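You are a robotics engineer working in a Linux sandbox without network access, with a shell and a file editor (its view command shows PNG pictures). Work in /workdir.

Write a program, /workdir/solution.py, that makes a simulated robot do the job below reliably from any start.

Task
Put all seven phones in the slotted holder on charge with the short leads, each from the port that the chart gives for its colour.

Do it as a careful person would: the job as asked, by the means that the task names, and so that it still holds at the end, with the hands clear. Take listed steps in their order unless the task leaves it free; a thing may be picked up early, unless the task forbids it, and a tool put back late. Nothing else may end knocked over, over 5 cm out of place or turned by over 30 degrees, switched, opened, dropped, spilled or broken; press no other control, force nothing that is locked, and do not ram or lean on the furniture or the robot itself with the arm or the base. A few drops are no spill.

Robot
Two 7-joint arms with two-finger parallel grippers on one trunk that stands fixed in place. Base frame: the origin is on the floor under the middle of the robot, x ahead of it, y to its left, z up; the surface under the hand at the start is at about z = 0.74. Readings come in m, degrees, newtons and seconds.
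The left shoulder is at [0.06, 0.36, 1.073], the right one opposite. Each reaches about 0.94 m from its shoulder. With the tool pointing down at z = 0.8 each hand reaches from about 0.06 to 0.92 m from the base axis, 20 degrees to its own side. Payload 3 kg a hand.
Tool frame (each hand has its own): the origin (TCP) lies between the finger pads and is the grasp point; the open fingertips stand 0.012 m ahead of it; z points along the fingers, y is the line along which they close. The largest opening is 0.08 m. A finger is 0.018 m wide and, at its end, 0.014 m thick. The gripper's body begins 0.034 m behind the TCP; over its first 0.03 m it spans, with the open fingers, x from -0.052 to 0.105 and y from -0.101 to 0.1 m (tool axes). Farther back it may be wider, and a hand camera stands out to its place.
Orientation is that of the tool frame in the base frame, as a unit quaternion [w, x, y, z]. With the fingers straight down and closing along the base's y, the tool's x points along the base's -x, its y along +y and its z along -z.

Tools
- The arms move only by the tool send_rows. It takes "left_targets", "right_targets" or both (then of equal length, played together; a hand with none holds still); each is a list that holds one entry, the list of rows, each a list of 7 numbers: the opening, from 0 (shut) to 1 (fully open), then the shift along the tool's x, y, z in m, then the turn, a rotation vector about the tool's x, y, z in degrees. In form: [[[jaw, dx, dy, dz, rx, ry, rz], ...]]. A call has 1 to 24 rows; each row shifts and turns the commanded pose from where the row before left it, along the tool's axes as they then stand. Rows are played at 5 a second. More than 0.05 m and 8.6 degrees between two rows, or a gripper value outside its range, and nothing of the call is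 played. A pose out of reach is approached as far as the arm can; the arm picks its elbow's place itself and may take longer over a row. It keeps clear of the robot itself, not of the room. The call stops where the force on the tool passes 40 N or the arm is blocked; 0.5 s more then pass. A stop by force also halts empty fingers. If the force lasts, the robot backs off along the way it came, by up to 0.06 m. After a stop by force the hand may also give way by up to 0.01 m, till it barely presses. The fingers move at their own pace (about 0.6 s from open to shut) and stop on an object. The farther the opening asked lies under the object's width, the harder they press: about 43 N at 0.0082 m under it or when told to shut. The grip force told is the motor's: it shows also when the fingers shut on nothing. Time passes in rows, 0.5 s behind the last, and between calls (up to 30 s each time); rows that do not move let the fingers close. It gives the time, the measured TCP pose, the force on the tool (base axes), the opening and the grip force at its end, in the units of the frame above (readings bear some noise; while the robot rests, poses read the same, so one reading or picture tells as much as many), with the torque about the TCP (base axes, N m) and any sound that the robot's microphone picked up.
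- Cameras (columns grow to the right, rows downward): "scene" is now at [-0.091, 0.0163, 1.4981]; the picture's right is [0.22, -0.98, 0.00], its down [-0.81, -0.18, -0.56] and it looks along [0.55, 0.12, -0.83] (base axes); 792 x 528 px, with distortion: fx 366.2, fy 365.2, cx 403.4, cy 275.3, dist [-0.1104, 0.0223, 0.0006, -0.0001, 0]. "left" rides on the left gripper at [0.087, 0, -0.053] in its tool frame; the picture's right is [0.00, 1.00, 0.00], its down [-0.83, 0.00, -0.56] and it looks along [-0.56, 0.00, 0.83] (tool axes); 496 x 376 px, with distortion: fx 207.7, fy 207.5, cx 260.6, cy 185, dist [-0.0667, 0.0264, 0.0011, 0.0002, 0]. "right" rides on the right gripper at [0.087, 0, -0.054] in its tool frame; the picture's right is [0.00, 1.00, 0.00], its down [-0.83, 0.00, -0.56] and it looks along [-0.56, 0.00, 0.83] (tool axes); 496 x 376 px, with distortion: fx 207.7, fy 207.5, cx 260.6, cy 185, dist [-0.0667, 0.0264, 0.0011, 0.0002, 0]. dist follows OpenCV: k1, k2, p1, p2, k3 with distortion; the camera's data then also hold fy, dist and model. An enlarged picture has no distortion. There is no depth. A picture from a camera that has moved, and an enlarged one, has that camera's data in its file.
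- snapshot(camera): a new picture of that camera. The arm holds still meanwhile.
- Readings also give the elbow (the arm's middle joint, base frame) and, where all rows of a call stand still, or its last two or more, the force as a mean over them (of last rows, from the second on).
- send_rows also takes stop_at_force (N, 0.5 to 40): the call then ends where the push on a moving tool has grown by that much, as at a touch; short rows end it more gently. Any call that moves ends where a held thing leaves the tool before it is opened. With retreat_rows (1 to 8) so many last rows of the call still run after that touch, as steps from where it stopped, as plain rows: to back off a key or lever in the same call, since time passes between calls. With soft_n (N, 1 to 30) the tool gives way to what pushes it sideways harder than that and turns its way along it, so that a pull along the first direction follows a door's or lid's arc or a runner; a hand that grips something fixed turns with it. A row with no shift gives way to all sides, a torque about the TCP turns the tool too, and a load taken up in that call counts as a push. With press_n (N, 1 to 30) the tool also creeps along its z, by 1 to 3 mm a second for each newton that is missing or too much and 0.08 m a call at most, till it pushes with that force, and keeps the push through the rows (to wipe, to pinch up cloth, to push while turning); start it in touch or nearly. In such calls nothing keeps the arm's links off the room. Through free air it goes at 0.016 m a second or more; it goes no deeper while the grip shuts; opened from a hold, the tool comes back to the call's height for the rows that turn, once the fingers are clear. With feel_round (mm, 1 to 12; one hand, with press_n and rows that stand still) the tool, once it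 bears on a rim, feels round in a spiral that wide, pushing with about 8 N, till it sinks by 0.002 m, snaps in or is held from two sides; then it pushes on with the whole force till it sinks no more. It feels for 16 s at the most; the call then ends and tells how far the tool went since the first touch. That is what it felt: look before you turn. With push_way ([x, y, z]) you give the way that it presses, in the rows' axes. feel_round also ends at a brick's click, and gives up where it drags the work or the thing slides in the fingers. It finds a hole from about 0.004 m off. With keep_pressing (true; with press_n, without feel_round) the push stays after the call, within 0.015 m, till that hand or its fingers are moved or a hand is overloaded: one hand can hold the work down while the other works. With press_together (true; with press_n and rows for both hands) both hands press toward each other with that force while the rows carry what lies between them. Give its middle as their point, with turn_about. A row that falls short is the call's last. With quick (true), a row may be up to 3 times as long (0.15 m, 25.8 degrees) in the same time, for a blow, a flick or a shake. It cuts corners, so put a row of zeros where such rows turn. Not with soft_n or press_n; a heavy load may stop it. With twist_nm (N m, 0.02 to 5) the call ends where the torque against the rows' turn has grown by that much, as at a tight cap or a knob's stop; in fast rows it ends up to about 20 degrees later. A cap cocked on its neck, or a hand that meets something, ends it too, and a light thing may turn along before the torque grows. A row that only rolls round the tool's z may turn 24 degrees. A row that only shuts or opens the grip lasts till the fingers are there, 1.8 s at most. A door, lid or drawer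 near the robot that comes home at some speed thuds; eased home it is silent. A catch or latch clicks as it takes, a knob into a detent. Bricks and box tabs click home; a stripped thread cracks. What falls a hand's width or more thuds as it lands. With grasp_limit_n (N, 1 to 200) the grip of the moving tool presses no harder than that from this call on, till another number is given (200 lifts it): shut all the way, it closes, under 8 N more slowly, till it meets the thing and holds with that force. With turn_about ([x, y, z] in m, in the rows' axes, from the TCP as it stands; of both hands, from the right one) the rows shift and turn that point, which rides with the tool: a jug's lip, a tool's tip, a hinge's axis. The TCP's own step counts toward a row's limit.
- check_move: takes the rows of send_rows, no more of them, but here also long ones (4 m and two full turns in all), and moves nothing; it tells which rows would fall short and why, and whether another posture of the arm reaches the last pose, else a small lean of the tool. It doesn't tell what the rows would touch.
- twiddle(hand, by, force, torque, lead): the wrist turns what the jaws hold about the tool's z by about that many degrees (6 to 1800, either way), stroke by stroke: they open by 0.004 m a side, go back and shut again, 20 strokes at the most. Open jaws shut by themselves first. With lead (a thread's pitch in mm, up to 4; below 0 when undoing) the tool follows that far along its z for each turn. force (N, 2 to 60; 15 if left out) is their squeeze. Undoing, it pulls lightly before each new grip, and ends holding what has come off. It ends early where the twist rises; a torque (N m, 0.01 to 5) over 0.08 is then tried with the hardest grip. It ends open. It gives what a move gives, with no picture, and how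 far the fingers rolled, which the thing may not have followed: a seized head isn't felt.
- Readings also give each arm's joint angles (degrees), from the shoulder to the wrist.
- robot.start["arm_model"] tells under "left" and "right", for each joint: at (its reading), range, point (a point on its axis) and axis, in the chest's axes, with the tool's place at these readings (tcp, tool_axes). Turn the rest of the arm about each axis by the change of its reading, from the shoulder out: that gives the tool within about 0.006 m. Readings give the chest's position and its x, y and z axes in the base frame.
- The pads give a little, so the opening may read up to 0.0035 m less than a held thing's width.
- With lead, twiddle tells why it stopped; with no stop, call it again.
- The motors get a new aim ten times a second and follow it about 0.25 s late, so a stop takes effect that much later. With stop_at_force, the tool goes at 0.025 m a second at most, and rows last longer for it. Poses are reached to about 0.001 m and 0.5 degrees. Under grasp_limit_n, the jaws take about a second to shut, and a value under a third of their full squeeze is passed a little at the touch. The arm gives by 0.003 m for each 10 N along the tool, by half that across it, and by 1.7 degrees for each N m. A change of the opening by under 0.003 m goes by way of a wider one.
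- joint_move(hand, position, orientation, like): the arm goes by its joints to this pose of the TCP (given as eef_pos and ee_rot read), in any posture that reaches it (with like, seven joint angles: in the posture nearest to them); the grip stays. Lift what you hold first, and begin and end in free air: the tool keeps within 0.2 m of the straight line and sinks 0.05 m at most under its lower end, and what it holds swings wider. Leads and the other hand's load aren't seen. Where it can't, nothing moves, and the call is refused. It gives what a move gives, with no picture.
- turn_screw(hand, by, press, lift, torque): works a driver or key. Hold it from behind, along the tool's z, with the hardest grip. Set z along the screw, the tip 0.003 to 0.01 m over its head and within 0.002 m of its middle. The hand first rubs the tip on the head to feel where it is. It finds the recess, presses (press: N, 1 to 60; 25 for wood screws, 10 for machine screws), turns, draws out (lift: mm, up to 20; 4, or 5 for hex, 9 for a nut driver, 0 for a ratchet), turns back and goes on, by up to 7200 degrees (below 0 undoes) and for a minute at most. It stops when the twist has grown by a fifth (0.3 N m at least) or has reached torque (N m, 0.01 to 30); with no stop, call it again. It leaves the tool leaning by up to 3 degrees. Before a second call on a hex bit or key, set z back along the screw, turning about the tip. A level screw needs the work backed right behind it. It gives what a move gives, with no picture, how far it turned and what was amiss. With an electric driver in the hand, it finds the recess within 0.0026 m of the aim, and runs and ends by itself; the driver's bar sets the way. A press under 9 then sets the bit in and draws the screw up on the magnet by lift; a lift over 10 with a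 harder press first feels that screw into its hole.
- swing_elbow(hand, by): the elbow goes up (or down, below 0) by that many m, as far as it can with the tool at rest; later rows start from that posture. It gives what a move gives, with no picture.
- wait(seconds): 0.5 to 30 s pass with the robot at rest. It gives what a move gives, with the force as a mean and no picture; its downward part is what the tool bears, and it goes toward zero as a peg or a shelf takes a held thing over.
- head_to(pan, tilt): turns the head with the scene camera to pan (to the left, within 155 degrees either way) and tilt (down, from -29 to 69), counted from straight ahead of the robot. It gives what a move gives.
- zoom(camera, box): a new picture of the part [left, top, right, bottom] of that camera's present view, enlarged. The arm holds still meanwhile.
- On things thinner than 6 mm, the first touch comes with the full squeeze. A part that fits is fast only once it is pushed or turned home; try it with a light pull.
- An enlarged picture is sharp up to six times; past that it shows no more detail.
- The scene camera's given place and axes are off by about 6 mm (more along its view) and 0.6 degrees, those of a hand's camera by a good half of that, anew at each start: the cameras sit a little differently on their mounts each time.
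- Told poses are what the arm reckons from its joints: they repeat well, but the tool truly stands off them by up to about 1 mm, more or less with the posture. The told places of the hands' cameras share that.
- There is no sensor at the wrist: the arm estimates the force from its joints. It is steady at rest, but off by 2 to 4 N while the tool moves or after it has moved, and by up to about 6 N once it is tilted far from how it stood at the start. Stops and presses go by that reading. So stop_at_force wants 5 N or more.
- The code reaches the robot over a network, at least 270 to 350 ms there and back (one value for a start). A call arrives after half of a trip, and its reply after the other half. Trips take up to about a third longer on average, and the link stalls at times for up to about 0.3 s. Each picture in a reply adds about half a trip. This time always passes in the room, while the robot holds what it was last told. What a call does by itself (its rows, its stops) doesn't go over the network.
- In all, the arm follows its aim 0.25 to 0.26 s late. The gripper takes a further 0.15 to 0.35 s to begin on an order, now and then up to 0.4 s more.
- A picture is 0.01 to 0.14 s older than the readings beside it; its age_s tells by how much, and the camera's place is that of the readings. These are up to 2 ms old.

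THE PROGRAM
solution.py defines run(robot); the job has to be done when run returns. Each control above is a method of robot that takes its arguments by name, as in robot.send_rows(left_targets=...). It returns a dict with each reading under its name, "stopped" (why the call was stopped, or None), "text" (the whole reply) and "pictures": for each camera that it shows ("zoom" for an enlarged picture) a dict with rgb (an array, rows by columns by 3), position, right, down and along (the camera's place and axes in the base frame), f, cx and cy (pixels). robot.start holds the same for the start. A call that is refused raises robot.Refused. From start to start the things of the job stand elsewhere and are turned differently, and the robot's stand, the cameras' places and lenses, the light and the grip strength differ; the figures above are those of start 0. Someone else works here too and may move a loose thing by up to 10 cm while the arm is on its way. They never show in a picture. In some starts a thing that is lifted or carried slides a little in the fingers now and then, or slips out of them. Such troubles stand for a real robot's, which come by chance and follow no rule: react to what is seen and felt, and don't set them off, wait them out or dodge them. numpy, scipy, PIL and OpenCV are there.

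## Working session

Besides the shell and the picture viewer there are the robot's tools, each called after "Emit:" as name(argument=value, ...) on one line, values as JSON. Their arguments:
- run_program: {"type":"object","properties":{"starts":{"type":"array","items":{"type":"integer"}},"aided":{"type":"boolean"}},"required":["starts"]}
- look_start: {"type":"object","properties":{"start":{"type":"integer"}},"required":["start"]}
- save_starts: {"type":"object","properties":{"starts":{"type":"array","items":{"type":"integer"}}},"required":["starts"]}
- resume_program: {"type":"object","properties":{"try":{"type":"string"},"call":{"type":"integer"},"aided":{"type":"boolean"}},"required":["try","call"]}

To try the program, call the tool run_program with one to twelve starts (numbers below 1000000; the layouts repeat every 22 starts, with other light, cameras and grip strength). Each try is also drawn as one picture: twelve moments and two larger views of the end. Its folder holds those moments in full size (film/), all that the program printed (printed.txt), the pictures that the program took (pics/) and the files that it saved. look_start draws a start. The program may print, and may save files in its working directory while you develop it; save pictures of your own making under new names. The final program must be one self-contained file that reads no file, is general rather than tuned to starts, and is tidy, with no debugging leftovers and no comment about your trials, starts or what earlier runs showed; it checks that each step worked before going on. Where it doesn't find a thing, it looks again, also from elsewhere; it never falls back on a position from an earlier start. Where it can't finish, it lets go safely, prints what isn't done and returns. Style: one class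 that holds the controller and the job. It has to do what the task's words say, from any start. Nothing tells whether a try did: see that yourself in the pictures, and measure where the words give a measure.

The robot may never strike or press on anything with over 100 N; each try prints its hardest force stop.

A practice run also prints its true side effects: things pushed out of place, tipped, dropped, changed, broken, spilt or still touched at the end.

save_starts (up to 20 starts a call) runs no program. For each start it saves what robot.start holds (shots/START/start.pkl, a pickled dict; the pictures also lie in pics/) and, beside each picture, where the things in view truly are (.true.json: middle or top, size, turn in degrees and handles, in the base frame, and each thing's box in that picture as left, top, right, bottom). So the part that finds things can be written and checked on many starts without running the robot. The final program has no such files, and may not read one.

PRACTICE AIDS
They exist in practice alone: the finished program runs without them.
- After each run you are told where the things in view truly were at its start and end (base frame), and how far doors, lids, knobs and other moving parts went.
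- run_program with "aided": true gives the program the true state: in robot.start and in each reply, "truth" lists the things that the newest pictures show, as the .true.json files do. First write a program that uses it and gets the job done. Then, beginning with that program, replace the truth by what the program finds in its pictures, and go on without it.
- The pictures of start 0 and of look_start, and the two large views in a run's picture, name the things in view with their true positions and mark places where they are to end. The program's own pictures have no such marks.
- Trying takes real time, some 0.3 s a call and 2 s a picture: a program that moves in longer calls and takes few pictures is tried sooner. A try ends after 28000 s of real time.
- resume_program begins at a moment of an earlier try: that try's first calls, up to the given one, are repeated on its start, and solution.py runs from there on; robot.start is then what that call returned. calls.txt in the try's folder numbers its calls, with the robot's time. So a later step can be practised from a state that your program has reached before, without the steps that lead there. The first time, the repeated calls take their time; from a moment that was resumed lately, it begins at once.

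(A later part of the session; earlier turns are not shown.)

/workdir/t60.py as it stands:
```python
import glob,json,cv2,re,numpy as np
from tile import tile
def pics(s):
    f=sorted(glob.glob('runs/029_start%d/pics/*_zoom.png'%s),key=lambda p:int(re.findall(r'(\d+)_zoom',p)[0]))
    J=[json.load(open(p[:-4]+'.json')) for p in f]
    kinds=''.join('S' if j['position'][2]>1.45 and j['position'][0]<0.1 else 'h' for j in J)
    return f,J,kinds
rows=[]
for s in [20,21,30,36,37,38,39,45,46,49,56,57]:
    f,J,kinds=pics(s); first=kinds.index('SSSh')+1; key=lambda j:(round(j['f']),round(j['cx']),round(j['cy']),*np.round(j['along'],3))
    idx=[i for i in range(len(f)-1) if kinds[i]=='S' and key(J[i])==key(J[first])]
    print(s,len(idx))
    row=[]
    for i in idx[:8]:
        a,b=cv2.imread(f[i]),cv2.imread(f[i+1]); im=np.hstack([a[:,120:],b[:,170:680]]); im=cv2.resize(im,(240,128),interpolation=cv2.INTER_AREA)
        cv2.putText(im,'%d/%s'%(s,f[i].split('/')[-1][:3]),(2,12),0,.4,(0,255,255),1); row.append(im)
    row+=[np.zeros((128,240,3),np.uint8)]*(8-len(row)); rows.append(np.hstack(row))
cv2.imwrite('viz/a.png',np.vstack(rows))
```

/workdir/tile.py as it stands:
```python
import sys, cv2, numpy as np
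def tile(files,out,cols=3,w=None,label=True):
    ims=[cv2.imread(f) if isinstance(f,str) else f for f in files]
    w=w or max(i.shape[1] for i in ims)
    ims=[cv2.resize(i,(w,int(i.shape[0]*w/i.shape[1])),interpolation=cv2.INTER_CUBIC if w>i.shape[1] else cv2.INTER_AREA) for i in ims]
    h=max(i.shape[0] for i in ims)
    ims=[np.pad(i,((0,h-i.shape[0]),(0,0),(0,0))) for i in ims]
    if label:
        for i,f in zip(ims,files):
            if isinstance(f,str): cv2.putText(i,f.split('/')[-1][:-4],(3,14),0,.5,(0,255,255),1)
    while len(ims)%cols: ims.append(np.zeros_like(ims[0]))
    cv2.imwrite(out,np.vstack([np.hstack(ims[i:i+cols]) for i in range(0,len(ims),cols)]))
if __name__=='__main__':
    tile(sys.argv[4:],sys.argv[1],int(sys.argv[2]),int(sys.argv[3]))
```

```bash
cd /workdir && sed -e "s/029_/030_/" -e "s/for s in \[.*\]:/for s in [43,67,89,61,31,33,42,44,47,48,50,51]:/" -e "s/(240,128)/(200,106)/" -e "s/(128,240,3)/(106,200,3)/" t60.py > t63.py && python3 t63.py | tr '\n' ';' && cmp solution.py runs/029_start20/solution.py && python3 -m py_compile solution.py && echo same
```

```text
43 7;67 8;89 7;61 7;31 7;33 7;42 7;44 7;47 7;48 7;50 7;51 7;same
```

View /workdir/viz/a.png

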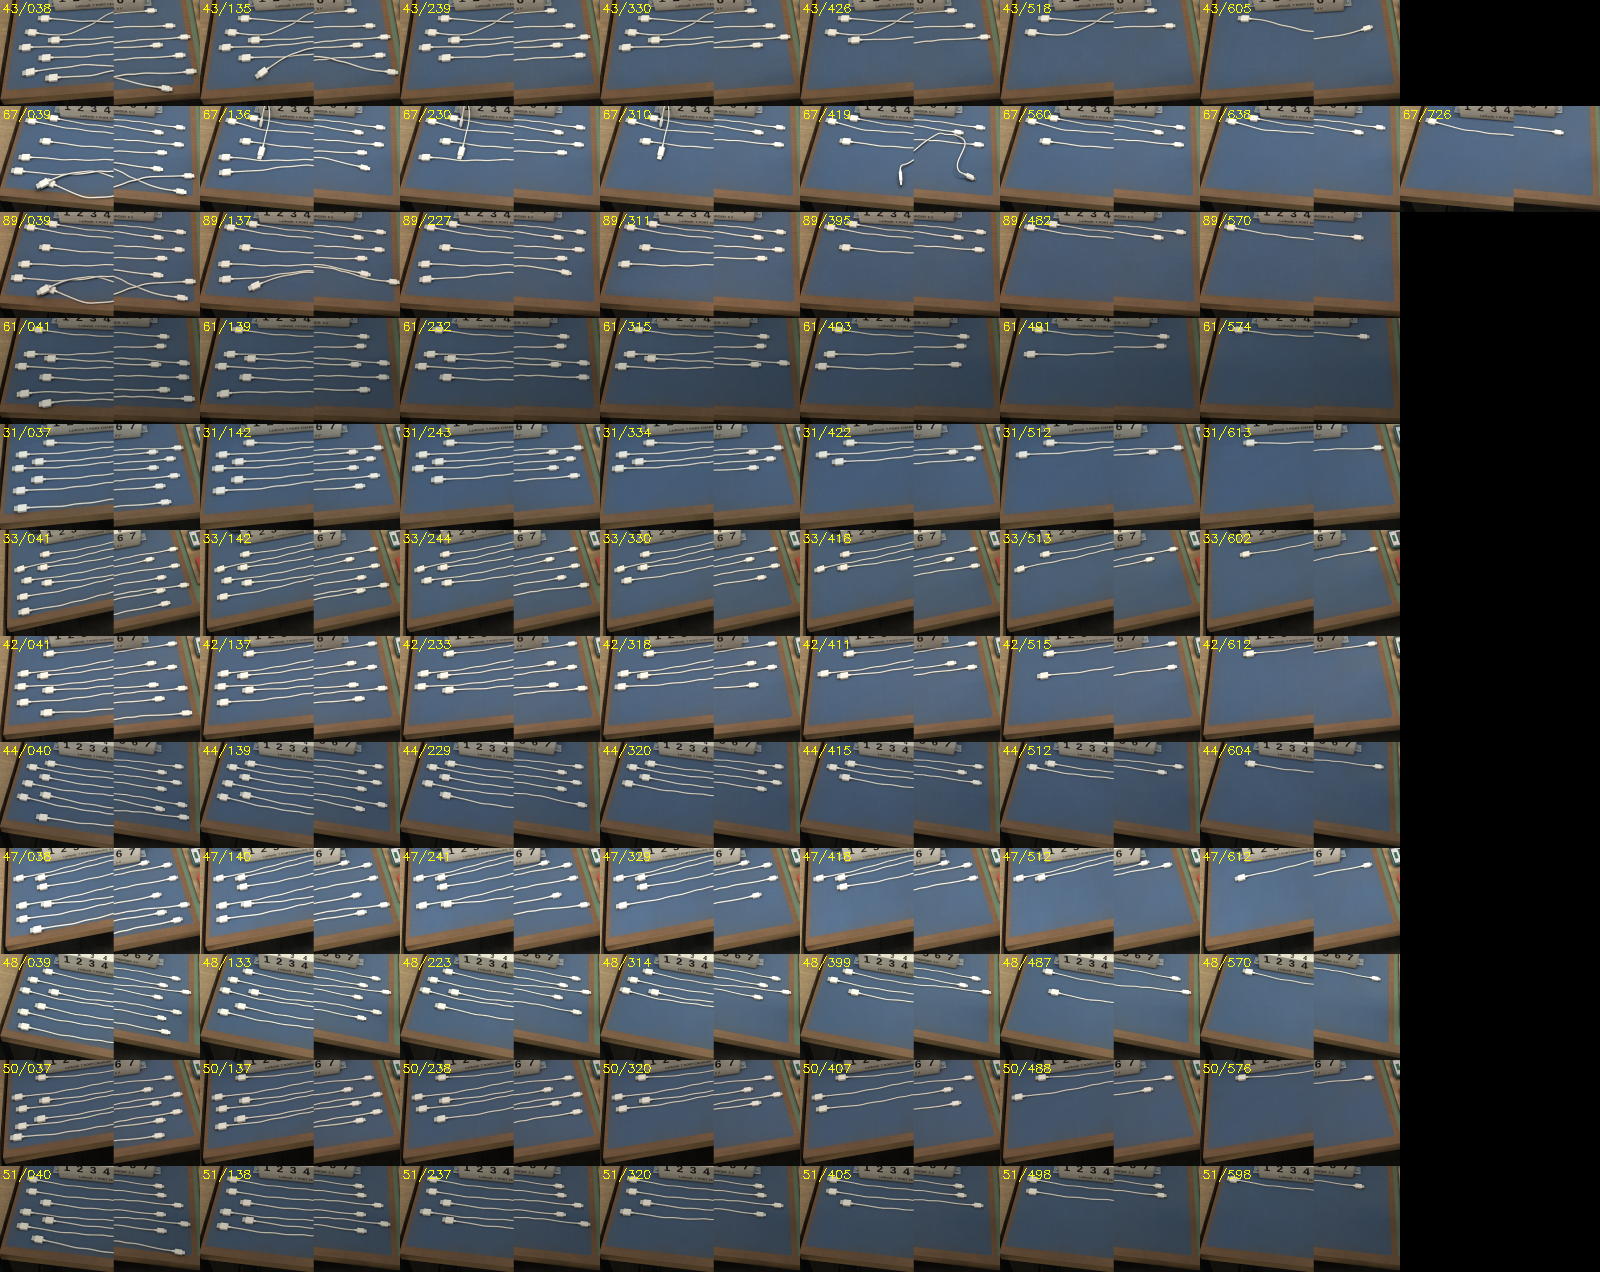

